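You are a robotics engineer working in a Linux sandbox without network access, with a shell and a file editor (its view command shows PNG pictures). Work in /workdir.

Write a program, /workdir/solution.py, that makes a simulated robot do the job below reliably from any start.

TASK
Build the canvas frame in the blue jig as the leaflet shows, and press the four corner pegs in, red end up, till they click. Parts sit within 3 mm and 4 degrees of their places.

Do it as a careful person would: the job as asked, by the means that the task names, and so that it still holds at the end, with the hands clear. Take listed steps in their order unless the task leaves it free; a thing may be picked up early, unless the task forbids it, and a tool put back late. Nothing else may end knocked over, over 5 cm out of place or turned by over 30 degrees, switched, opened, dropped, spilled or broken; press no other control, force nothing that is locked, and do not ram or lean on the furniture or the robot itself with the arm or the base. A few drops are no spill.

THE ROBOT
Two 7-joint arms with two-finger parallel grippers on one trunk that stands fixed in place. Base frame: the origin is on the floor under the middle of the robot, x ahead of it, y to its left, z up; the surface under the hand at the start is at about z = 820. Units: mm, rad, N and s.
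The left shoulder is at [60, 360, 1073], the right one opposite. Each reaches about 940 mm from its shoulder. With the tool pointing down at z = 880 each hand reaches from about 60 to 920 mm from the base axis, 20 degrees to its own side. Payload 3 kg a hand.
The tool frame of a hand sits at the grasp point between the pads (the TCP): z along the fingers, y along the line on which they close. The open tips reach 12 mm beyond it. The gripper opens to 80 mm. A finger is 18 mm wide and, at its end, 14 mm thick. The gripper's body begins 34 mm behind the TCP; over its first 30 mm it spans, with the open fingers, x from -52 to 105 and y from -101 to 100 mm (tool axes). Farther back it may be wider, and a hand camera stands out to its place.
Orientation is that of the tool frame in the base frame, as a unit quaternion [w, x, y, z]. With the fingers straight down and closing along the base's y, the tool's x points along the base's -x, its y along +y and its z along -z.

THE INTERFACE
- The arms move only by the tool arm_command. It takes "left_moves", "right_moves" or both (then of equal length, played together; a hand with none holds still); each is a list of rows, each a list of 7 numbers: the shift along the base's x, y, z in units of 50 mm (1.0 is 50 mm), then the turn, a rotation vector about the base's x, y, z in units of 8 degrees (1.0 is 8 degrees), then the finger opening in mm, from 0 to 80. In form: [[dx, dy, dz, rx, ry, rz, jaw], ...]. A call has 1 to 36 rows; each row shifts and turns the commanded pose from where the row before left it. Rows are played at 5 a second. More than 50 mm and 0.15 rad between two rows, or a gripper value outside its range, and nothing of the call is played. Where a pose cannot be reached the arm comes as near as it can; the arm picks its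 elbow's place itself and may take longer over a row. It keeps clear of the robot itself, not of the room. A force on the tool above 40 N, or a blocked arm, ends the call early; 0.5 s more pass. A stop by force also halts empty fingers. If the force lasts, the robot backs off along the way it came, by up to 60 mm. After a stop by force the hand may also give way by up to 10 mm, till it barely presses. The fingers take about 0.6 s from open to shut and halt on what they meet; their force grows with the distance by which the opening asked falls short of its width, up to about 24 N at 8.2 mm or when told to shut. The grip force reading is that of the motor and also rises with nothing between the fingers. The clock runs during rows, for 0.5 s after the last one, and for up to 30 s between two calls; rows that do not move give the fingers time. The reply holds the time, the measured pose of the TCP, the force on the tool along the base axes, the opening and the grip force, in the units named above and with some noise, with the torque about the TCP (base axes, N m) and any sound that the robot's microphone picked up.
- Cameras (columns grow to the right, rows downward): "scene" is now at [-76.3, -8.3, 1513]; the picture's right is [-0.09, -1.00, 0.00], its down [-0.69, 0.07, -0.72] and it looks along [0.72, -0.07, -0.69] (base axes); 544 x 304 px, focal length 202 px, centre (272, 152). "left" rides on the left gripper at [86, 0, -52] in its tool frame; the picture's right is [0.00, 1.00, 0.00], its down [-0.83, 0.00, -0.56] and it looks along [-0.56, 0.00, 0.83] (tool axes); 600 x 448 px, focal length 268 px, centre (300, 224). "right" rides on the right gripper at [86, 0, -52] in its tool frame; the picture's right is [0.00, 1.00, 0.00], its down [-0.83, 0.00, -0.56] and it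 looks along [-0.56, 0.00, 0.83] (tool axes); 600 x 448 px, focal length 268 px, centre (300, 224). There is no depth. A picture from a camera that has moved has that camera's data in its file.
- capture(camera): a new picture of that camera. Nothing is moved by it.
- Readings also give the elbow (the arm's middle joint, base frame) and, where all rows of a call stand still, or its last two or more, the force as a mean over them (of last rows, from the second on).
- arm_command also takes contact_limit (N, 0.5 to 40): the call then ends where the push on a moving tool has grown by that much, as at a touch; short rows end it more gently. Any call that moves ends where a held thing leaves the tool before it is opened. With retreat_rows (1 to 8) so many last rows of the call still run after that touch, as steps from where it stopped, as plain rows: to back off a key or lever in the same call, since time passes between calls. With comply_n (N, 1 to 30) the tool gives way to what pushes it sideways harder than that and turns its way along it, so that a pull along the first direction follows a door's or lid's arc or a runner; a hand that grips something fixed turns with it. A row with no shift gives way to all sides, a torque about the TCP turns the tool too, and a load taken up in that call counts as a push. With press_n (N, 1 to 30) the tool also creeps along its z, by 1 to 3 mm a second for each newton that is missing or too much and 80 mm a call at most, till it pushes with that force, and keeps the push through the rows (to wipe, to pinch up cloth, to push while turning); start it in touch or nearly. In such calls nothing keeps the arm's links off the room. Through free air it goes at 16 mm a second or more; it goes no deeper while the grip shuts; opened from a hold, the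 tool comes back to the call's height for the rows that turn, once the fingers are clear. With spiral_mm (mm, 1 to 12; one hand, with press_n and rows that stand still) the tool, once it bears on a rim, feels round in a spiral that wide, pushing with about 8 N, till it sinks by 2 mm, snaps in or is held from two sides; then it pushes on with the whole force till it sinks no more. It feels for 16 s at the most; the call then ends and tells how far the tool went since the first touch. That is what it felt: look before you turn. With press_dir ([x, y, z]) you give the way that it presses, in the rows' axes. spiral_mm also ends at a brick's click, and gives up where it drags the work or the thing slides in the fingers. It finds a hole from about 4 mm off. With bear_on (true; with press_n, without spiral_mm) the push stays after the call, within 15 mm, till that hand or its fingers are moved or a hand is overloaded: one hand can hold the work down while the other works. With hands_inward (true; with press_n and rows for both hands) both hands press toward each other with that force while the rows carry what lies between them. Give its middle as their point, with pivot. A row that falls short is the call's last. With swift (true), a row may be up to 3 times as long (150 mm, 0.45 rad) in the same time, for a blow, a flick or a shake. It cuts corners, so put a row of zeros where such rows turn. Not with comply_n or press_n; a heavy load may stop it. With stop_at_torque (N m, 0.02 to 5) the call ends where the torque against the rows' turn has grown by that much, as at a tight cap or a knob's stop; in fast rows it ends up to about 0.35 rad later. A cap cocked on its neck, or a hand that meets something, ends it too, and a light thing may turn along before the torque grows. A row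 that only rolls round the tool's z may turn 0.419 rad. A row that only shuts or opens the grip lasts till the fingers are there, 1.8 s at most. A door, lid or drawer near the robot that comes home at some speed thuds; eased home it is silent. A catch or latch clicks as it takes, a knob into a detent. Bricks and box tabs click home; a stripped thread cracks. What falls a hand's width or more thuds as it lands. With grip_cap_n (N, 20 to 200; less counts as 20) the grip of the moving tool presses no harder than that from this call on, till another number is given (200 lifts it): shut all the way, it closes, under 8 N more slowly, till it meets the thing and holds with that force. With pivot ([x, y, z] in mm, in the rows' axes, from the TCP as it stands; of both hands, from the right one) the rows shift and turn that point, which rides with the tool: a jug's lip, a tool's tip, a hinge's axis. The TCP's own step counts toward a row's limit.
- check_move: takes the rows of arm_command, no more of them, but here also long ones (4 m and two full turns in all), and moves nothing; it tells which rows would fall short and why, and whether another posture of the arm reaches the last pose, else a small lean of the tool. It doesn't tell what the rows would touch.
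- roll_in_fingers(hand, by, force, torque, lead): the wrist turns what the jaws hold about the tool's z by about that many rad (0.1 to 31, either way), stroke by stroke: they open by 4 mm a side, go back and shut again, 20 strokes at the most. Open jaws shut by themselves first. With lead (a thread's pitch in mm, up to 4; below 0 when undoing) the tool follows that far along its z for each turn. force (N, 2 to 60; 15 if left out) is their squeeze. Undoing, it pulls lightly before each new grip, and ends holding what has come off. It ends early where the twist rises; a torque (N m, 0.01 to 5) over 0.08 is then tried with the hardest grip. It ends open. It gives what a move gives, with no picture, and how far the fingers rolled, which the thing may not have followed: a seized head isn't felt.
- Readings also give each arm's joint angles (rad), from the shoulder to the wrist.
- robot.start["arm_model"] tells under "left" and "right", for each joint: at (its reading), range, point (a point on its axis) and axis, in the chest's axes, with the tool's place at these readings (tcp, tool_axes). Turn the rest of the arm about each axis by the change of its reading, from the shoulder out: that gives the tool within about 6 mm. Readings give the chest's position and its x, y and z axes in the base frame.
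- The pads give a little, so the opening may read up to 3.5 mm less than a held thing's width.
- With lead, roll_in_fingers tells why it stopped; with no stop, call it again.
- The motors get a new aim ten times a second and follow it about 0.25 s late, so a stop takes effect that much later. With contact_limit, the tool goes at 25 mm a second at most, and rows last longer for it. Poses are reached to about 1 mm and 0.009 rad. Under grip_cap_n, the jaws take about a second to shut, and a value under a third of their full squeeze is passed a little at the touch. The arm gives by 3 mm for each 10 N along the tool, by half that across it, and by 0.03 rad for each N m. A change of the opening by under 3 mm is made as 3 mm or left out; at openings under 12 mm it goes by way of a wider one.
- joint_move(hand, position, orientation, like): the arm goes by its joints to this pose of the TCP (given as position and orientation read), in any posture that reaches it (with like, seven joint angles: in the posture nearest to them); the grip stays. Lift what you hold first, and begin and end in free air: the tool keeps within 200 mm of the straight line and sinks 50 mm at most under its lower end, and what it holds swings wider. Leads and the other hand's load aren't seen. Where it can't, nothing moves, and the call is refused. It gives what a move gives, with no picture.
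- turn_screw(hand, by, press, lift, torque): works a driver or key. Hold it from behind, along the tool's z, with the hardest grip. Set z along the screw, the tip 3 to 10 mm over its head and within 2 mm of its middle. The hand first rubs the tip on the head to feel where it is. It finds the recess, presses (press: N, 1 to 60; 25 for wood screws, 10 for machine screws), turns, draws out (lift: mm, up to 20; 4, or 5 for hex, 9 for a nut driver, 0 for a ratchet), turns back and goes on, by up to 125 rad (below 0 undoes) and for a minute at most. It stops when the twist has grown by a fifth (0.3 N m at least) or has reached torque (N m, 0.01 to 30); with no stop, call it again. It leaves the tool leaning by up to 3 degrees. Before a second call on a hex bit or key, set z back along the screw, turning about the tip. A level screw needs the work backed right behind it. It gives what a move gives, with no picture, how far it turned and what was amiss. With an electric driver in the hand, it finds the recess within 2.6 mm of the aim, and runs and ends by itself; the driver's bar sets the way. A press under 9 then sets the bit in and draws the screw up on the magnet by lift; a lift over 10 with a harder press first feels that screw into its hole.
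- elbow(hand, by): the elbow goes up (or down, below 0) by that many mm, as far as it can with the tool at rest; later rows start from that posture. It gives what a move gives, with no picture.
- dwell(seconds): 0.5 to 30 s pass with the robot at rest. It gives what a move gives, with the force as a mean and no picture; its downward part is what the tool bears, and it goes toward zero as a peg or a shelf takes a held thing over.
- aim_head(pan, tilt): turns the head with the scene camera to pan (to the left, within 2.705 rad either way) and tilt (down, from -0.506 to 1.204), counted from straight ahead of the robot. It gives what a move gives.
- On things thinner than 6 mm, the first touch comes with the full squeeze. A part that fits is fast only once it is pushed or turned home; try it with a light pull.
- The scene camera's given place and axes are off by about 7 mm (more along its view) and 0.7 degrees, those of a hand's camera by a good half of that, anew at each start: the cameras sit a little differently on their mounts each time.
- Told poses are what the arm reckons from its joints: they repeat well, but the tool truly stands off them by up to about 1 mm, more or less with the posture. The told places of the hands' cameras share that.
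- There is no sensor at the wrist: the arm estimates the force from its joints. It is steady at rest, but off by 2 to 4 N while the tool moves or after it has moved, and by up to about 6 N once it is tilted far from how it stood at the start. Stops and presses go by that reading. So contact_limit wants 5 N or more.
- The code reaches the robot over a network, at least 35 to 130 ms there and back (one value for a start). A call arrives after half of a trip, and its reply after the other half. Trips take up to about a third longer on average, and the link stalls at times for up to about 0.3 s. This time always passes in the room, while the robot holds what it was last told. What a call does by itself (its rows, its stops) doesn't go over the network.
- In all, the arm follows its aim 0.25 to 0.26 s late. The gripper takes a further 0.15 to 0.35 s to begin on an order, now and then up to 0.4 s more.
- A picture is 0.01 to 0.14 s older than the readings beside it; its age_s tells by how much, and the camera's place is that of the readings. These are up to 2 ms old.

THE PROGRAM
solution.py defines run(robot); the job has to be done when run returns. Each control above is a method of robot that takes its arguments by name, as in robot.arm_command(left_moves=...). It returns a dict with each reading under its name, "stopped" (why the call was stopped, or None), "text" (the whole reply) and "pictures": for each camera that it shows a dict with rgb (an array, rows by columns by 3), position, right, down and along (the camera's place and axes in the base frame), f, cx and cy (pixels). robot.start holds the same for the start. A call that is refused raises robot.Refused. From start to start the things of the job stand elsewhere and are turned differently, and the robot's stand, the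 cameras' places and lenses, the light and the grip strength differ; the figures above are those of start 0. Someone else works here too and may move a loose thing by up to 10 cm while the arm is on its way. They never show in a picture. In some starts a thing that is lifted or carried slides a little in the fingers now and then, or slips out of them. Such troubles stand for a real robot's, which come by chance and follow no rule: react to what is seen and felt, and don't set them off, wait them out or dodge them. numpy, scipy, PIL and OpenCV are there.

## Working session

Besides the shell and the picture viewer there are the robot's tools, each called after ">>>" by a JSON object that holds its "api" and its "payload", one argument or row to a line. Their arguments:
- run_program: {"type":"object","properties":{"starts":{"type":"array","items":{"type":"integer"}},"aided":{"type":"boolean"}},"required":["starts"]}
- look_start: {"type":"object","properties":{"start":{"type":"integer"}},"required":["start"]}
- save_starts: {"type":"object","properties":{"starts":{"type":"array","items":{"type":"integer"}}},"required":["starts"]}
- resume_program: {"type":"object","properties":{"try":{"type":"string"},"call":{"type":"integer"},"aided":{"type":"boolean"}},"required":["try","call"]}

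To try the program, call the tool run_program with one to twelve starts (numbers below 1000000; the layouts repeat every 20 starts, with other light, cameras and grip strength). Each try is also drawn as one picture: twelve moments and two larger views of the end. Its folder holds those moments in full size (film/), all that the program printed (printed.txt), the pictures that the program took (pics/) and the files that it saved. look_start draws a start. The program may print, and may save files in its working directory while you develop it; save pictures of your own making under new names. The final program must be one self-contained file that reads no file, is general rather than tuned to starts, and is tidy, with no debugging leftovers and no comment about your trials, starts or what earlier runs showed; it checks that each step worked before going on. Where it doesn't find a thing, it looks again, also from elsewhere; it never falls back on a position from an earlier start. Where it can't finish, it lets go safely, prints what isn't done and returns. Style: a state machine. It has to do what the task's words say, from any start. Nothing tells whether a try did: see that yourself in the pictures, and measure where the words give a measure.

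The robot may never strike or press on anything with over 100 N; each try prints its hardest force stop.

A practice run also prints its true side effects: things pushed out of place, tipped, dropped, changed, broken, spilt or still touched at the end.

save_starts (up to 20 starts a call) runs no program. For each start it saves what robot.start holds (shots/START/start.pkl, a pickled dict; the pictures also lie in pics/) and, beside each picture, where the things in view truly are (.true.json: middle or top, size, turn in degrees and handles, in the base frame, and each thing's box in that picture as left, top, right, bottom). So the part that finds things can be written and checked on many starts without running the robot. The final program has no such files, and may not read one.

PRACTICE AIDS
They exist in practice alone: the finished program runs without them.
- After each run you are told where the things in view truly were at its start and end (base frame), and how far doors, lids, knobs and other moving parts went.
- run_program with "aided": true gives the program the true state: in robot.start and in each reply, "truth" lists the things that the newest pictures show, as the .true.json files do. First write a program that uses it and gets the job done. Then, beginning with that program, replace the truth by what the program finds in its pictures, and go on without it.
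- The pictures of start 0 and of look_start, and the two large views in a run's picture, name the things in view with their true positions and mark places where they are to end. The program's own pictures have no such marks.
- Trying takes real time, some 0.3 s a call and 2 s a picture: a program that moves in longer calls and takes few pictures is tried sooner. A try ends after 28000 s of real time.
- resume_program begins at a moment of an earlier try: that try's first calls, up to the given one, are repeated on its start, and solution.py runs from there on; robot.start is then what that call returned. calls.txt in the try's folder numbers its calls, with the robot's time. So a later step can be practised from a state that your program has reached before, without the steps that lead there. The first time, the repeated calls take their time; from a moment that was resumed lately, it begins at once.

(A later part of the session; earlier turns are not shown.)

```bash
cd /workdir; ls; ls runs dev src; wc -l src/*.py; cat src/a_geometry.py src/b_vision.py
```

```text
__pycache__
dev
pics
runs
shots
solution.py
src
start0
view
dev:
base.py
c1.py
cal11.pkl
cal4.pkl
debug.py
debug2.py
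e1.py
e2.py
e3.py
e4.py
e5.py
ev.py
fing.py
geo.py
lib.py
measure.py
measure2.py
mk.sh
mont.py
t1.py
t2.py
t3.py
t4.py

runs:
002_start4
003_start4
004_start4
005_start11
006_start0
006_start1
006_start2
006_start3
006_start5
006_start6
007_start10
007_start12
007_start13
007_start14
007_start15
007_start16
007_start17
007_start18
007_start19
007_start7
007_start8
007_start9
008_start0
008_start11
008_start15
008_start19
008_start3
008_start5
009_start4

src:
a_geometry.py
b_vision.py
c_arm.py
d_scene.py
e_grips.py
f_job.py
  234 src/a_geometry.py
  214 src/b_vision.py
   95 src/c_arm.py
  213 src/d_scene.py
  112 src/e_grips.py
  400 src/f_job.py
 1268 total
"""Builds the canvas frame in its jig and presses the four corner pegs home.

The hand cameras find each thing by fitting a model of its edges to their
pictures. A state machine then takes the parts in the leaflet's order, checks
every step by sight and by touch, and goes back a step where one has failed.
Lengths are in mm, forces in N, and angles in degrees unless they are called rad.
"""
from enum import Enum, auto
from itertools import product

import cv2
import numpy as np
from scipy.spatial.transform import Rotation

UP = np.array([0.0, 0.0, 1.0])


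# ---------------------------------------------------------------- geometry

def unit(vectors):
    return vectors / np.maximum(np.linalg.norm(vectors, axis=-1, keepdims=True), 1e-9)


def turn(x=0.0, y=0.0, z=0.0):
    """The rotation matrix of a rotation vector."""
    return Rotation.from_rotvec([x, y, z], degrees=True).as_matrix()


def rotation_vector(matrix):
    return Rotation.from_matrix(matrix).as_rotvec(degrees=True)


def angle_between(a, b):
    return np.degrees(np.arccos(np.clip(unit(a) @ unit(b), -1.0, 1.0)))


def grid(*axes):
    return np.stack(np.meshgrid(*axes, indexing="ij"), -1).reshape(-1, len(axes))


def span(limit, step):
    """Evenly spaced values from -limit to limit, zero among them."""
    count = int(np.ceil(limit / step))
    return np.linspace(-limit, limit, 2 * count + 1)


class Pose:
    """A rigid placement: position t and rotation matrix R."""

    def __init__(self, t=(0.0, 0.0, 0.0), R=None):
        self.t = np.array(t, float)
        self.R = np.eye(3) if R is None else R

    def __call__(self, points):
        return np.asarray(points, float) @ self.R.T + self.t

    def __matmul__(self, other):
        return Pose(self(other.t), self.R @ other.R)

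    def local(self, points):
        return (np.asarray(points, float) - self.t) @ self.R

    def inverse(self):
        return Pose(-self.t @ self.R, self.R.T)

    def shifted(self, shift):
        return Pose(self.t + shift, self.R)

    def at_height(self, z):
        return Pose((self.t[0], self.t[1], z), self.R)

    def nudged(self, twist):
        """This pose after a shift and a turn in its own axes."""
        return self @ Pose(twist[:3], turn(*twist[3:]))

    def twist_to(self, other):
        return np.r_[self.local(other.t), rotation_vector(self.R.T @ other.R)]

    @property
    def yaw(self):
        return np.degrees(np.arctan2(self.R[1, 0], self.R[0, 0]))

    @property
    def tilt(self):
        return angle_between(self.R[:, 2], UP)


# ------------------------------------------------------------------ shapes

def box(x, y, z):
    """The low and the high corner of a box that spans three ranges."""
    return np.sort(np.array([x, y, z], float), axis=1).T


def line(a, b, step=3.0):
    """Samples (point, direction) along a straight edge, short of its ends."""
    a, b = np.array(a, float), np.array(b, float)
    length = np.linalg.norm(b - a)
    count = max(1, round((length - 2.0) / step))
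    along = 1.0 + (np.arange(count) + 0.5) / count * (length - 2.0)
    way = (b - a) / length
    return np.hstack([a + along[:, None] * way, np.tile(way, (count, 1))])


def rectangle(x, y, z, step=3.0):
    """Samples of a level rectangle, anticlockwise as seen from above."""
    (x0, x1), (y0, y1) = sorted(x), sorted(y)
    corners = [(x0, y0, z), (x1, y0, z), (x1, y1, z), (x0, y1, z)]
    return np.vstack([line(corners[k - 1], corners[k], step) for k in range(4)])


def arc(x, z, radius, count, start=0.0, end=360.0):
    """Samples of a level arc round (x, 0, z)."""
    a = np.radians(start + (np.arange(count) + 0.5) / count * (end - start))
    way, zero = np.sign(end - start), np.zeros(count)
    return np.stack([x + radius * np.cos(a), radius * np.sin(a), z + zero,
                     -way * np.sin(a), way * np.cos(a), zero], 1)


class Shape:
    """What a thing looks like, in its own axes.

    boxes make up its bulk and edges are samples of all its edges. outline
    holds the samples that stand out from above; seen from there, the side that
    has more of the tint (weights of red, green and blue) lies to their left.
    A round shape is always taken as turning its x axis to the camera.
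    """

    def __init__(self, name, boxes, edges, outline, tint, round_=False):
        self.name = name
        self.boxes = np.array(boxes)
        self.edges = np.vstack(edges)
        self.outline = np.vstack(outline).astype(np.float32)
        self.tint = tint
        self.round = round_
        self.half = np.abs(self.boxes).max(axis=(0, 1))
        self.cloud = np.vstack([
            grid(*[np.linspace(lo, hi, 2 + int((hi - lo) / 7)) for lo, hi in b.T])
            for b in self.boxes])


def bar_shape(name, half_width, profile, slabs, tops, holes):
    """A bar along x: its side profile, the slabs in it, its top faces and its holes."""
    y = (-half_width, half_width)
    edges = [arc(x, z, 6.3, 20) for x, z in holes]
    for (x0, z0), (x1, z1) in zip(profile, profile[1:] + profile[:1]):
        edges.append(line((x0, y[0], z0), (x0, y[1], z0), 2.0))
        edges += [line((x0, side, z0), (x1, side, z1)) for side in y]
    outline = [rectangle(x, y, z, 9.0) for x, z in tops]
    outline += [arc(x, z, 6.3, 8, 360.0, 0.0) for x, z in holes]
    return Shape(name, [box(x, y, z) for x, z in slabs], edges, outline, (0.4, 0.6, 0.0))


def long_bar_shape():
    half = [(120, -9), (120, 0), (87.3, 0), (87.3, 9), (13.6, 9), (13.6, 0)]
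    return bar_shape(
        "long bar", 16.0, half + [(-x, z) for x, z in half[::-1]],
        slabs=[((-120, 120), (-9, 0)), ((13.6, 87.3), (-9, 9)), ((-87.3, -13.6), (-9, 9))],
        tops=[((s * a, s * b), z) for s in (1, -1) for a, b, z in ((13.6, 87.3, 9), (87.3, 120, 0))],
        holes=[(104, 0), (-104, 0)])


def cross_bar_shape(name, half_width, holes):
    half = [(57.5, -9), (57.5, 0), (90, 0), (90, 9)]
    return bar_shape(
        name, half_width, half + [(-x, z) for x, z in half[::-1]],
        slabs=[((-90, 90), (0, 9)), ((-57.5, 57.5), (-9, 9))],
        tops=[((-90, 90), 9)], holes=holes)


def peg_shape():
    """A peg along z, with the red end at the top."""
    sides = [line((0, 6, 11.5), (0, 6, -10), 2.0), line((0, -6, -10), (0, -6, 11.5), 2.0)]
    top, tip = arc(0, 14, 4.8, 12), arc(0, -14, 4.2, 5, -70.0, 70.0)
    return Shape("peg", [box((-3.5, 3.5), (-6, 6), (-14, 14))], sides + [top, tip],
                 sides + [top, tip], (1.5, -1.5, 0.0), round_=True)


def jig_shape():
    """The jig, from the middle of its floor; the long bars lie along its y."""
    plate = ((-102, 102), (-132, 132))
    boxes = [box(*plate, (-FLOOR, 0))]
    edges = [rectangle(*plate, 0), rectangle(*plate, -FLOOR)]
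    stops = [((55, 100), (120.6, 130.3), 13.0, 2.5), ((90.6, 100), (85, 120.5), 8.3, 2.5),
             ((50.5, 57.3), (50.5, 70), 6.3, 1.6)]
    for sx, sy, (x, y, top, bevel) in product((1, -1), (1, -1), stops):
        x, y, inset = sx * np.array(x), sy * np.array(y), np.array([bevel, -bevel])
        boxes.append(box(x, y, (0, top)))
        edges += [rectangle(x, y, 0), rectangle(x, y, top - 2.8),
                  rectangle(x + sx * inset, y + sy * inset, top)]
    return Shape("jig", boxes, edges, [rectangle(*plate, -1.0, 14.0)], (-0.6, 0.0, 0.6))


FLOOR = 6.0          # the jig's floor above the board
BAR_HEIGHT = 18.0
LONG, PEG, JIG = long_bar_shape(), peg_shape(), jig_shape()
SHORT = cross_bar_shape("short bar", 16.0, [(74, 9), (-74, 9)])
BRACE = cross_bar_shape("cross brace", 13.0, [])


class Body:
    """A pose that is being estimated, with the shape of the thing if it is one.

    prior is where it was thought to be, and doubt says by how much that may be
    off, along and about its own axes.
    """

    def __init__(self, shape, pose, doubt=None):
        self.shape = shape
        self.expect(pose, doubt)

    def expect(self, pose, doubt):
        self.pose = self.prior = pose
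        self.doubt = None if doubt is None else np.array(doubt, float)

    def points(self):
        return self.pose(self.shape.cloud)

    def distance(self, points):
        """How far points lie outside the body; below zero inside it."""
        local = self.pose.local(points)[:, None]
        outside = np.maximum(self.shape.boxes[:, 0] - local, local - self.shape.boxes[:, 1])
        gap = np.linalg.norm(np.maximum(outside, 0), axis=2) + np.minimum(outside.max(2), 0)
        return gap.min(1)

    def hides(self, points, eye):
        """Which points the body hides from the eye."""
        local = self.pose.local(points)[:, None]
        ray = self.pose.local(eye) - local
        ray[np.abs(ray) < 1e-6] = 1e-6
        a = (self.shape.boxes[:, 0] + 0.4 - local) / ray
        b = (self.shape.boxes[:, 1] - 0.4 - local) / ray
        enter, leave = np.minimum(a, b).max(2), np.maximum(a, b).min(2)
        return (np.maximum(enter, 0) < np.minimum(leave, 1)).any(1)


# ------------------------------------------------------------------ seeing

MOUNT_DOUBT = (5.0, 5.0, 5.0, 0.6, 0.6, 0.6)
ARM_DOUBT = (0.4, 0.4, 0.4, 0.08, 0.08, 0.08)


class View:
    """A picture from a hand camera, and where it was taken.

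    The camera stands at its told place, corrected by the hand's mount and by
    a sway of this one picture. Both are estimated along with the things.
    """

    def __init__(self, picture, tool, opening, mount):
        self.rgb = picture["rgb"].astype(np.float32)
        self.smooth = cv2.GaussianBlur(self.rgb, (0, 0), 0.7)
        self.f = picture["f"]
        self.centre = np.array([picture["cx"] - 0.5, picture["cy"] - 0.5])
        axes = np.array([picture["right"], picture["down"], picture["along"]]).T
        self.told = Pose(tool.t, Rotation.from_matrix(axes).as_matrix())
        self.tool, self.opening, self.mount = tool, opening, mount
        self.sway = Body(None, Pose(), ARM_DOUBT)
        self.fields = {}
        self.clear = self.clear_pixels()

    @property
    def pose(self):
        return self.told @ self.mount.pose @ self.sway.pose

    def project(self, points):
        seen = self.pose.local(points)
        return seen[:, :2] / np.maximum(seen[:, 2:], 1.0) * self.f + self.centre

    def clear_pixels(self):
        """Which pixels show something other than the hand itself."""
        clear = np.zeros(self.rgb.shape[:2], np.uint8)
        clear[4:-4, 4:-4] = 1
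        w, margin = self.opening / 2, 1.0 if self.mount.doubt is None else 5.0
        pad = [(w, 12), (w + 14, 12), (w + 16, -8), (w, -9)]
        stem = [(w + 6, -8), (w + 16, -6), (w + 28, -32), (w + 8, -32)]
        pieces = [[(x, s * y, z) for x in (-9, 9) for y, z in piece]
                  for s in (1, -1) for piece in (pad, stem)]
        pieces.append([(x, y, -34) for x in (-20, 20) for y in (-100, 100)])
        for piece in pieces:
            swollen = (np.array(piece)[:, None] + margin * grid(*[(-1, 1)] * 3)).reshape(-1, 3)
            corners = self.project(self.tool(swollen)).astype(np.int32)
            cv2.fillConvexPoly(clear, cv2.convexHull(corners), 0)
        return clear.astype(bool)

    def shows(self, points):
        rows, columns = self.clear.shape
        u, v = np.rint(self.project(points)).T
        clear = self.clear[v.clip(0, rows - 1).astype(int), u.clip(0, columns - 1).astype(int)]
        return clear & (self.pose.local(points)[:, 2] > 25)

    def field(self, tint, blur):
        """Arrows across the picture's edges toward the tint, spread by blur pixels."""
        if (tint, None) not in self.fields:
            level = np.log(cv2.GaussianBlur(self.rgb, (0, 0), 1.0) + 12) @ np.float32(tint)
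            dx, dy = (cv2.Sobel(level, cv2.CV_32F, *d) / 8 for d in ((1, 0), (0, 1)))
            size = np.hypot(dx, dy) + 1e-6
            thin = cv2.Canny(np.int16(dx * 8000), np.int16(dy * 8000), 80, 120, L2gradient=True)
            weight = (thin > 0) * self.clear * np.clip(size / 0.035, 0, 1) / size
            self.fields[tint, None] = np.float32(np.dstack([dx * weight, dy * weight]))
        if (tint, blur) not in self.fields:
            arrows = cv2.GaussianBlur(self.fields[tint, None], (0, 0), blur) * (2.5 * blur)
            arrows /= np.maximum(np.linalg.norm(arrows, axis=2, keepdims=True), 1)
            self.fields[tint, blur] = np.dstack([arrows, self.clear.astype(np.float32)])
        return self.fields[tint, blur]

    def nearest_edges(self, pixels, normals, reach):
        """How far along each normal the best edge within reach lies, and its contrast."""
        steps = np.arange(-reach - 1, reach + 1.01, 0.25)
        track = pixels[:, None] + normals[:, None] * steps[:, None]
        beside = (normals[:, ::-1] * (1, -1))[:, None]
        colours = sum(cv2.remap(self.smooth, np.float32(track + k * beside), None, cv2.INTER_CUBIC)
                      for k in (-1, 0, 1)) / 3
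        contrast = np.linalg.norm(colours[:, 4:] - colours[:, :-4], axis=2)
        contrast /= np.sqrt(colours.mean(axis=(1, 2)) + 10)[:, None]
        offsets = steps[3:-3]
        before, here, after = contrast[:, :-2], contrast[:, 1:-1], contrast[:, 2:]
        merit = ((here >= before) & (here > after)) * here * np.exp(-(offsets / reach) ** 2)
        best = np.arange(len(merit)), merit.argmax(1)
        a, b, c = before[best], here[best], after[best]
        between = 0.125 * (a - c) / np.minimum(a - 2 * b + c, -1e-6)
        return offsets[best[1]] + between.clip(-0.25, 0.25), b * (merit[best] > 0)


def facing(positions, rotations, eye):
    """Rotations turned about their z so that their x points toward the eye."""
    z = rotations[..., 2]
    y = unit(np.cross(z, eye - positions))
    return np.stack([np.cross(y, z), y, z], -1)


class Match:
    """The edge samples of a body that a view should show, and the edges found by them."""

    def __init__(self, body, view, others, reach):
        self.body, self.view = body, view
        eye, pose = view.pose.t, body.pose
        if body.shape.round:
            pose = Pose(pose.t, facing(pose.t, pose.R, eye))
        points, ways = pose(body.shape.edges[:, :3]), body.shape.edges[:, 3:] @ pose.R.T
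        keep = np.flatnonzero(view.shows(points))
        for screen in [Body(body.shape, pose)] + [b for b in others if b is not body]:
            keep = keep[~screen.hides(points[keep], eye)]
        points, self.count = points[keep], len(keep)
        self.local = body.pose.local(points)
        pixels = view.project(points)
        self.normals = unit(view.project(points + 0.1 * ways[keep]) - pixels)[:, ::-1] * (1, -1)
        self.offsets, contrast = (view.nearest_edges(pixels, self.normals, reach)
                                  if self.count else np.zeros((2, 0)))
        self.found = pixels + self.normals * self.offsets[:, None]
        self.weights = np.clip((contrast - 0.25) / 1.0, 0, 1)

    def equations(self):
        """The misses in pixels, and each unknown's effect on them."""
        camera, points = self.view.pose, self.body.pose(self.local)
        seen = camera.local(points)
        misses = ((self.view.project(points) - self.found) * self.normals).sum(1)
        inward = -(self.normals * seen[:, :2]).sum(1) / seen[:, 2]
        pull = np.c_[self.normals, inward] * (self.view.f / seen[:, 2:]) @ camera.R.T

        def effect(pose):
            moment = np.radians(np.cross(points - pose.t, pull))
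            return np.hstack([pull @ pose.R, moment @ pose.R])

        of_camera = -effect(camera)
        return misses, [(self.body, effect(self.body.pose)),
                        (self.view.mount, of_camera), (self.view.sway, of_camera)]


def adjust(bodies, views, free, screens=(), reaches=(4, 3, 2, 1.5, 1.5)):
    """Moves the free poses till the edges of the bodies lie on those of the pictures."""
    slot = {id(body): slice(6 * k, 6 * k + 6) for k, body in enumerate(free)}
    firmness = np.concatenate([body.doubt for body in free]) ** -2.0
    others = list(bodies) + list(screens)
    for reach in reaches:
        matches = [Match(body, view, others, reach) for body in bodies for view in views]
        for _ in range(3):
            normal = np.diag(firmness)
            slope = firmness * np.concatenate([b.prior.twist_to(b.pose) for b in free])
            for match in matches:
                misses, effects = match.equations()
                weights = match.weights / (1 + (misses / (0.3 * reach)) ** 2)
                effects = [(slot[id(b)], e) for b, e in effects if id(b) in slot]
                for rows, a in effects:
                    slope[rows] += a.T @ (weights * misses)
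                    for columns, b in effects:
                        normal[rows, columns] += a.T @ (weights[:, None] * b)
            step = -np.linalg.solve(normal, slope)
            for body in free:
                body.pose = body.pose.nudged(step[slot[id(body)]])


def support(body, views, screens=()):
    """The share of a body's visible edges that the pictures bear out."""
    matches = [Match(body, view, screens, 2.0) for view in views]
    borne = sum((m.weights * np.exp(-(m.offsets / 0.9) ** 2)).sum() for m in matches)
    return borne / max(sum(m.count for m in matches), 0.15 * len(body.shape.edges))


def likeness(shape, views, positions, rotations, blur):
    """For many poses at once, how well the shape's outline lies on edges of its tint."""
    total, shown = np.zeros((2, len(positions)))
    for view, start in product(views, range(0, len(positions), 4000)):
        chunk, camera = slice(start, start + 4000), view.pose
        t, R = positions[chunk], rotations[chunk]
        R = np.float32(camera.R.T @ (facing(t, R, camera.t) if shape.round else R))
        x, y, z = (R[:, k] @ shape.outline[:, :3].T + np.float32(camera.local(t)[:, k:k + 1])
                   for k in range(3))
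        dx, dy, dz = (R[:, k] @ shape.outline[:, 3:].T for k in range(3))
        z = np.maximum(z, 1)
        x, y = x / z, y / z
        dx, dy = dx - x * dz, dy - y * dz
        (cx, cy), f = np.float32(view.centre), np.float32(view.f)
        arrows = cv2.remap(view.field(shape.tint, blur), x * f + cx, y * f + cy, cv2.INTER_LINEAR)
        across = (arrows[..., 0] * dy - arrows[..., 1] * dx) / (np.hypot(dx, dy) + 1e-6)
        total[chunk] += (across * arrows[..., 2]).sum(1)
        shown[chunk] += arrows[..., 2].sum(1)
    return total / (shown + 0.15 * len(shape.outline) * len(views))


def offspring(pose, twists):
    """The positions and rotations of a pose under many twists."""
    turns = Rotation.from_rotvec(twists[:, 3:], degrees=True).as_matrix()
    return pose(twists[:, :3]), pose.R @ turns


def search(shape, views, seeds, scatter, count=4, blur=4.0):
    """The likeliest distinct poses of a shape, grown from seeds (positions, rotations).

    scatter is how far, along and about its own axes, a seed may lie from the truth.
    """
    positions, rotations = seeds
    merit = likeness(shape, views, positions, rotations, blur)
    ends = rotations @ (shape.half * np.eye(3)[shape.half.argmax()])
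    dice, found = np.random.default_rng(0), []
    while len(found) < count and merit.max() > 0.02:
        k = merit.argmax()
        pose = Pose(positions[k], rotations[k])
        apart = np.minimum(*(np.linalg.norm(ends + s * ends[k], axis=1) for s in (1, -1)))
        merit[np.linalg.norm(positions - pose.t, axis=1) + apart < 0.12 * shape.half.max() + 4] = 0
        for size in (1.0, 0.8, 0.6, 0.45, 0.3, 0.2):
            twists = dice.normal(size=(250, 6)) * scatter * size
            twists[0] = 0
            t, R = offspring(pose, twists)
            k = likeness(shape, views, t, R, max(1.0, round(blur * size))).argmax()
            pose = Pose(t[k], R[k])
        found.append(pose)
    return found
```

```bash
cd /workdir; cat src/c_arm.py src/d_scene.py
```

```text
# -------------------------------------------------------------------- arms

DOWN = np.diag([-1.0, 1.0, -1.0])   # fingers down, camera on the robot's side
TIP = 12.0                          # the fingertips beyond the TCP
REACH = 795.0                       # from the shoulder, with the fingers down


def hand_points(opening):
    """Points on the fingers and under the hand's body, in the tool's axes."""
    w = opening / 2
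    pad = grid(span(9, 4.5), w + np.linspace(0, 14, 4), np.linspace(-8, TIP, 5))
    stem = grid(span(9, 9), w + np.array([8, 16, 24]), (-28, -18))
    palm = grid(np.linspace(-52, 105, 12), span(101, 13), (-34,))
    fingers = np.vstack([pad, stem])
    return np.vstack([fingers, fingers * (1, -1, 1), palm])


class Arm:
    """One arm, with its gripper and its camera."""

    def __init__(self, robot, side):
        self.robot, self.side = robot, side
        self.outward = 1.0 if side == "left" else -1.0
        self.reading = robot.start
        self.opening = 80.0
        chest = Pose(robot.start["chest position"], np.array(robot.start["chest axes"]).T)
        self.shoulder = chest(robot.start["arm_model"][side]["point"][0])
        self.rest = Pose(self.shoulder + (370, 110 * self.outward, -30), DOWN)
        picture = robot.capture(camera=side)["pictures"][side]
        offset = picture["position"] - self.tool.t
        self.mount = Body(None, Pose([offset @ picture[k] for k in ("right", "down", "along")]),
                          MOUNT_DOUBT)

    @property
    def tool(self):
        w, x, y, z = self.reading[self.side + "_orientation"]
        return Pose(self.reading[self.side + "_position"],
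                    Rotation.from_quat([x, y, z, w]).as_matrix())

    @property
    def width(self):
        return self.reading[self.side + "_gripper_width"]

    def stretch(self, point):
        return np.linalg.norm((point - self.shoulder)[:2])

    def can_take(self, tool):
        """Whether the arm reaches a tool pose and its wrist turns that far."""
        yaw = Pose(R=tool.R @ DOWN).yaw * self.outward
        return self.stretch(tool.t) <= REACH and -115 <= yaw <= 70

    def play(self, shift, rotation=(0, 0, 0), speed=200.0, still=2, **options):
        """Shifts and turns the tool along a straight line; True if nothing stopped it."""
        count = int(np.ceil(max(np.linalg.norm(shift) * 5 / speed, np.linalg.norm(rotation) / 7)))
        step = np.r_[np.divide(shift, 50), np.divide(rotation, 8)] / max(count, 1)
        rows = [step.tolist() + [self.opening]] * count + [[0.0] * 6 + [self.opening]] * still
        for k in range(0, len(rows), 36):
            moves = {self.side + "_moves": rows[k:k + 36]}
            self.reading = self.robot.arm_command(**moves, **options)
            if self.reading["stopped"]:
                return False
        return True

    def move(self, goal, speed=200.0, **options):
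        """Goes straight to a tool pose; True if it got there."""
        for _ in range(3):
            tool = self.tool
            if not self.play(goal.t - tool.t, rotation_vector(goal.R @ tool.R.T), speed, **options):
                return False
            miss = self.tool.twist_to(goal)
            if np.linalg.norm(miss[:3]) < 2.0 and np.linalg.norm(miss[3:]) < 1.2:
                return True
        return False

    def feel(self, goal, force):
        """Goes gently toward a tool pose till the push has grown by force."""
        tool = self.tool
        self.play(goal.t - tool.t, rotation_vector(goal.R @ tool.R.T), 15.0, contact_limit=force)

    def rise(self, height, speed=150.0):
        """Goes straight up to that height, if it is lower."""
        return self.tool.t[2] > height - 1 or self.move(self.tool.at_height(height), speed)

    def set_opening(self, opening):
        self.opening = float(opening)
        self.play((0, 0, 0), still=4, grip_cap_n=200)

    def wait(self, seconds):
        self.reading = self.robot.dwell(seconds=seconds)

    def look(self):
        picture = self.robot.capture(camera=self.side)["pictures"][self.side]
        return View(picture, self.tool, self.width, self.mount)


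# ------------------------------------------------------------------- scene

STOCK = {LONG: 2, BRACE: 1, SHORT: 2, PEG: 4}
SURE = 0.45                         # the evidence that a thing needs to count as seen
SEATED_DOUBT = (0.4, 0.4, 0.15, 0.1, 0.1, 0.2)


def level_seeds(centre, reach, step, heights, yaws):
    """Level poses all round a point."""
    seeds = grid(span(reach[0], step), span(reach[1], step), heights, yaws)
    turns = Rotation.from_rotvec(seeds[:, 3:] * UP, degrees=True).as_matrix()
    return seeds[:, :3] + (centre[0], centre[1], 0), turns


def twists_within(limits, steps):
    return grid(*[span(limit, step) for limit, step in zip(limits, steps)])


def same_looking(shape, pose):
    """The poses in which a shape looks as it does in this one."""
    return [pose @ Pose(R=turn(z=a)) for a in range(0, 360, 10 if shape.round else 180)]


def evidence(body, views, screens=()):
    outline = likeness(body.shape, views, body.pose.t[None], body.pose.R[None], 1.5)[0]
    return (support(body, views, screens) + outline) / 2


def best_fit(shape, poses, views, doubt, prior=None, screens=(), possible=lambda body: True):
    """Fits the shape from each of the poses; gives the best evidence and its body."""
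    best = 0.0, None
    for pose in poses:
        body = Body(shape, prior or pose, doubt)
        body.pose = pose
        adjust([body], views, [body], screens, reaches=(3, 2, 1.5, 1.5))
        merit = evidence(body, views, screens)
        if merit > best[0] and possible(body):
            best = merit, body
    return best


class Slot:
    """A place in the frame, in the jig's axes, and the part that has been put there."""

    def __init__(self, name, shape, x, y, yaw=0.0):
        self.name, self.shape = name, shape
        self.pose = Pose((x, y, shape.half[2]), turn(z=yaw))
        self.part = None
        self.done = False
        self.tries = 0


class Scene:
    """What is known of the jig and the parts."""

    def __init__(self):
        self.jig = None
        self.parts = []
        self.slots = [Slot("far long bar", LONG, 74, 0, 90), Slot("near long bar", LONG, -74, 0, 90),
                      Slot("cross brace", BRACE, 0, 0),
                      Slot("left short bar", SHORT, 0, 104), Slot("right short bar", SHORT, 0, -104),
                      Slot("far right peg", PEG, 74, -104), Slot("near right peg", PEG, -74, -104),
                      Slot("far left peg", PEG, 74, 104), Slot("near left peg", PEG, -74, 104)]

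    @property
    def floor(self):
        return self.jig.pose.t[2]

    def placed(self):
        return [slot.part for slot in self.slots if slot.part]

    def loose(self):
        return [part for part in self.parts if part not in self.placed()]

    def besides(self, part):
        return [body for body in [self.jig] + self.parts if body is not part]

    def missing(self):
        return [shape for shape, count in STOCK.items()
                if sum(part.shape is shape for part in self.parts) < count]

    def forget(self, part):
        self.parts = [other for other in self.parts if other is not part]
        for slot in self.slots:
            if slot.part is part:
                slot.part, slot.done = None, False

    def clearance(self, points, ignored=None):
        """The least distance from points to the board, the jig and the parts."""
        gaps = [body.distance(points).min() for body in self.besides(ignored)]
        return min(gaps + [points[:, 2].min() - self.floor + FLOOR])

    def find_jig(self, views, surface):
        """Looks for the jig in pictures from cameras that are not calibrated yet."""
        best = SURE
        for view in views:
            seeds = level_seeds(view.tool.t, (240, 400), 8, surface + np.array([20, 40]), span(44, 4))
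            for pose in search(JIG, [view], seeds, np.array([4, 4, 6, 0, 0, 2]), 3):
                merit = likeness(JIG, [view], pose.t[None], pose.R[None], 1.5)[0]
                if merit > best:
                    best, self.jig = merit, Body(JIG, pose, (10, 10, 10, 0.05, 0.05, 2))
        return self.jig is not None

    def calibrate(self, views, earlier):
        """Finds the jig's pose and the camera's mount together; True if they fit the views."""
        jig = self.jig
        for view in views:
            seeds = offspring(jig.pose, twists_within((24, 24, 20, 0, 0, 0), (3, 3, 4, 1, 1, 1)))
            poses = search(JIG, [view], seeds, np.array([2, 2, 2, 0.5, 0.5, 0.5]), 3)
            _, seen = best_fit(JIG, poses, [view], (3, 3, 3, 1, 1, 1))
            if seen:
                view.sway.pose = view.pose.inverse() @ jig.pose @ seen.pose.inverse() @ view.pose
        every = earlier + views
        free = [jig, *{view.mount for view in every}, *(view.sway for view in every)]
        adjust([jig], every, free, reaches=(2, 2))
        for view in views:
            view.sway.pose = Pose()
        adjust([jig], every, free, reaches=(2.5, 2, 1.5, 1.5))
        return all(support(jig, [view]) > SURE for view in views)

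    def register(self, view, screens=()):
        """Corrects a view's sway, and the seated bars, by what it shows of the frame."""
        bars = [part for part in self.placed() if not part.shape.round]
        for bar in bars:
            bar.expect(bar.pose, SEATED_DOUBT)
        others = [part for part in self.parts if part not in bars] + list(screens)
        adjust([self.jig] + bars, [view], [view.sway] + bars, others, reaches=(3, 2, 1.5))

    def follow(self, part, views, doubt=(4, 4, 2, 2, 2, 3)):
        """Refits a part near where it was thought to be; False if it is not there."""
        shape, doubt = part.shape, np.array(doubt, float)
        limits = np.r_[2 * doubt[:3], 0, 0, 0 if shape.round else doubt[5]]
        seeds = offspring(part.pose, twists_within(limits, (2, 2, 2, 1, 1, 2)))
        poses = [part.pose] + search(shape, views, seeds, doubt / 2, 2, 3.0)
        others = self.besides(part)
        _, seen = best_fit(shape, poses, views, doubt, part.pose, others)
        if seen is None or evidence(seen, views[-1:], others) < SURE:
            return False
        part.pose = seen.pose
        return True

    def possible(self, body):
        """Whether a part could be there: off the table and not inside another."""
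        sunk = min(other.distance(body.points()).min() for other in self.besides(None))
        if body.shape.round:
            return all(np.linalg.norm(part.pose.t - body.pose.t) > 10 for part in self.parts)
        return sunk > -3.0

    def discover(self, shape, views, spot, thorough):
        """Looks round a spot for one more part of a shape; thorough also finds tilted ones."""
        base = self.floor - FLOOR + shape.half[2]
        if shape.round:
            heights = base + np.array([0, 6, 12, 24] if thorough else [0])
            seeds = level_seeds(spot, (150, 170), 3, heights, [0])
            scatter, blur = np.array([2, 2, 2, 2, 2, 0]), 2.0
        else:
            heights = base + np.array([0, 6, 12, 18, 26] if thorough else [0])
            seeds = level_seeds(spot, (130, 150), 6, heights, np.arange(-90, 90, 4))
            scatter, blur = np.array([3, 3, 4, 10, 4, 2] if thorough else [3, 3, 1, 0, 0, 2]), 4.0
        poses = search(shape, views, seeds, scatter, 12 if thorough else 6, blur)
        merit, part = best_fit(shape, poses, views, (4, 4, 4, 5, 5, 4), None,
                               self.besides(None), self.possible)
        if merit >= SURE:
            self.parts.append(part)
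        return merit >= SURE

    def take_stock(self, views, spot, thorough):
        """Checks on the loose parts that the views show, and looks there for missing ones."""
        for part in self.loose():
            shown = min(view.shows(part.points()).mean() for view in views)
            if shown > 0.6 and not self.follow(part, views):
                self.forget(part)
        for hard in [False, True][:1 + thorough]:
            for shape in STOCK:
                while shape in self.missing() and self.discover(shape, views, spot, hard):
                    pass

    def misfit(self, slot, part):
        """A part's offset from a slot in the jig's axes, and the angle between them."""
        pose = self.jig.pose.inverse() @ part.pose
        if slot.shape.round:
            return pose.t - slot.pose.t, pose.tilt
        turns = [slot.pose.twist_to(p)[3:] for p in same_looking(slot.shape, pose)]
        return pose.t - slot.pose.t, np.linalg.norm(turns, axis=1).min()

    def sits_in(self, slot, part):
        """Whether a bar is seated in the slot, or a peg stands in its hole."""
        if part.shape is not slot.shape:
            return False
        offset, angle = self.misfit(slot, part)
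        if slot.shape.round:
            return np.linalg.norm(offset[:2]) < 3.5 and offset[2] < 14 and angle < 12
        return np.linalg.norm(offset) < 2.6 and angle < 2.2

    def aim(self, slot):
        """Where a slot's part has to go, given how the parts under it really lie."""
        pose = self.jig.pose @ slot.pose
        x, y, _ = slot.pose.t
        if slot.shape is LONG:
            return pose
        if slot.shape is PEG:
            bar = min((p for p in self.placed() if p.shape is SHORT),
                      key=lambda p: np.linalg.norm(p.pose.t - pose.t))
            hole = bar.pose((74 * np.sign(bar.pose.local(pose.t)[0]), 0, 0))
            return Pose((hole[0], hole[1], pose.t[2]), pose.R)
        far, near = (s.part.pose for s in self.slots[:2])
        leftward = self.jig.pose.R[:, 1]
        laps = [bar.t + (y + 0.5 * np.sign(y)) * bar.R[:, 0] * np.sign(bar.R[:, 0] @ leftward)
                for bar in (far, near)]
        middle, way = (laps[0] + laps[1]) / 2, laps[0] - laps[1]
        return Pose((middle[0], middle[1], pose.t[2]), turn(z=np.degrees(np.arctan2(way[1], way[0]))))
```

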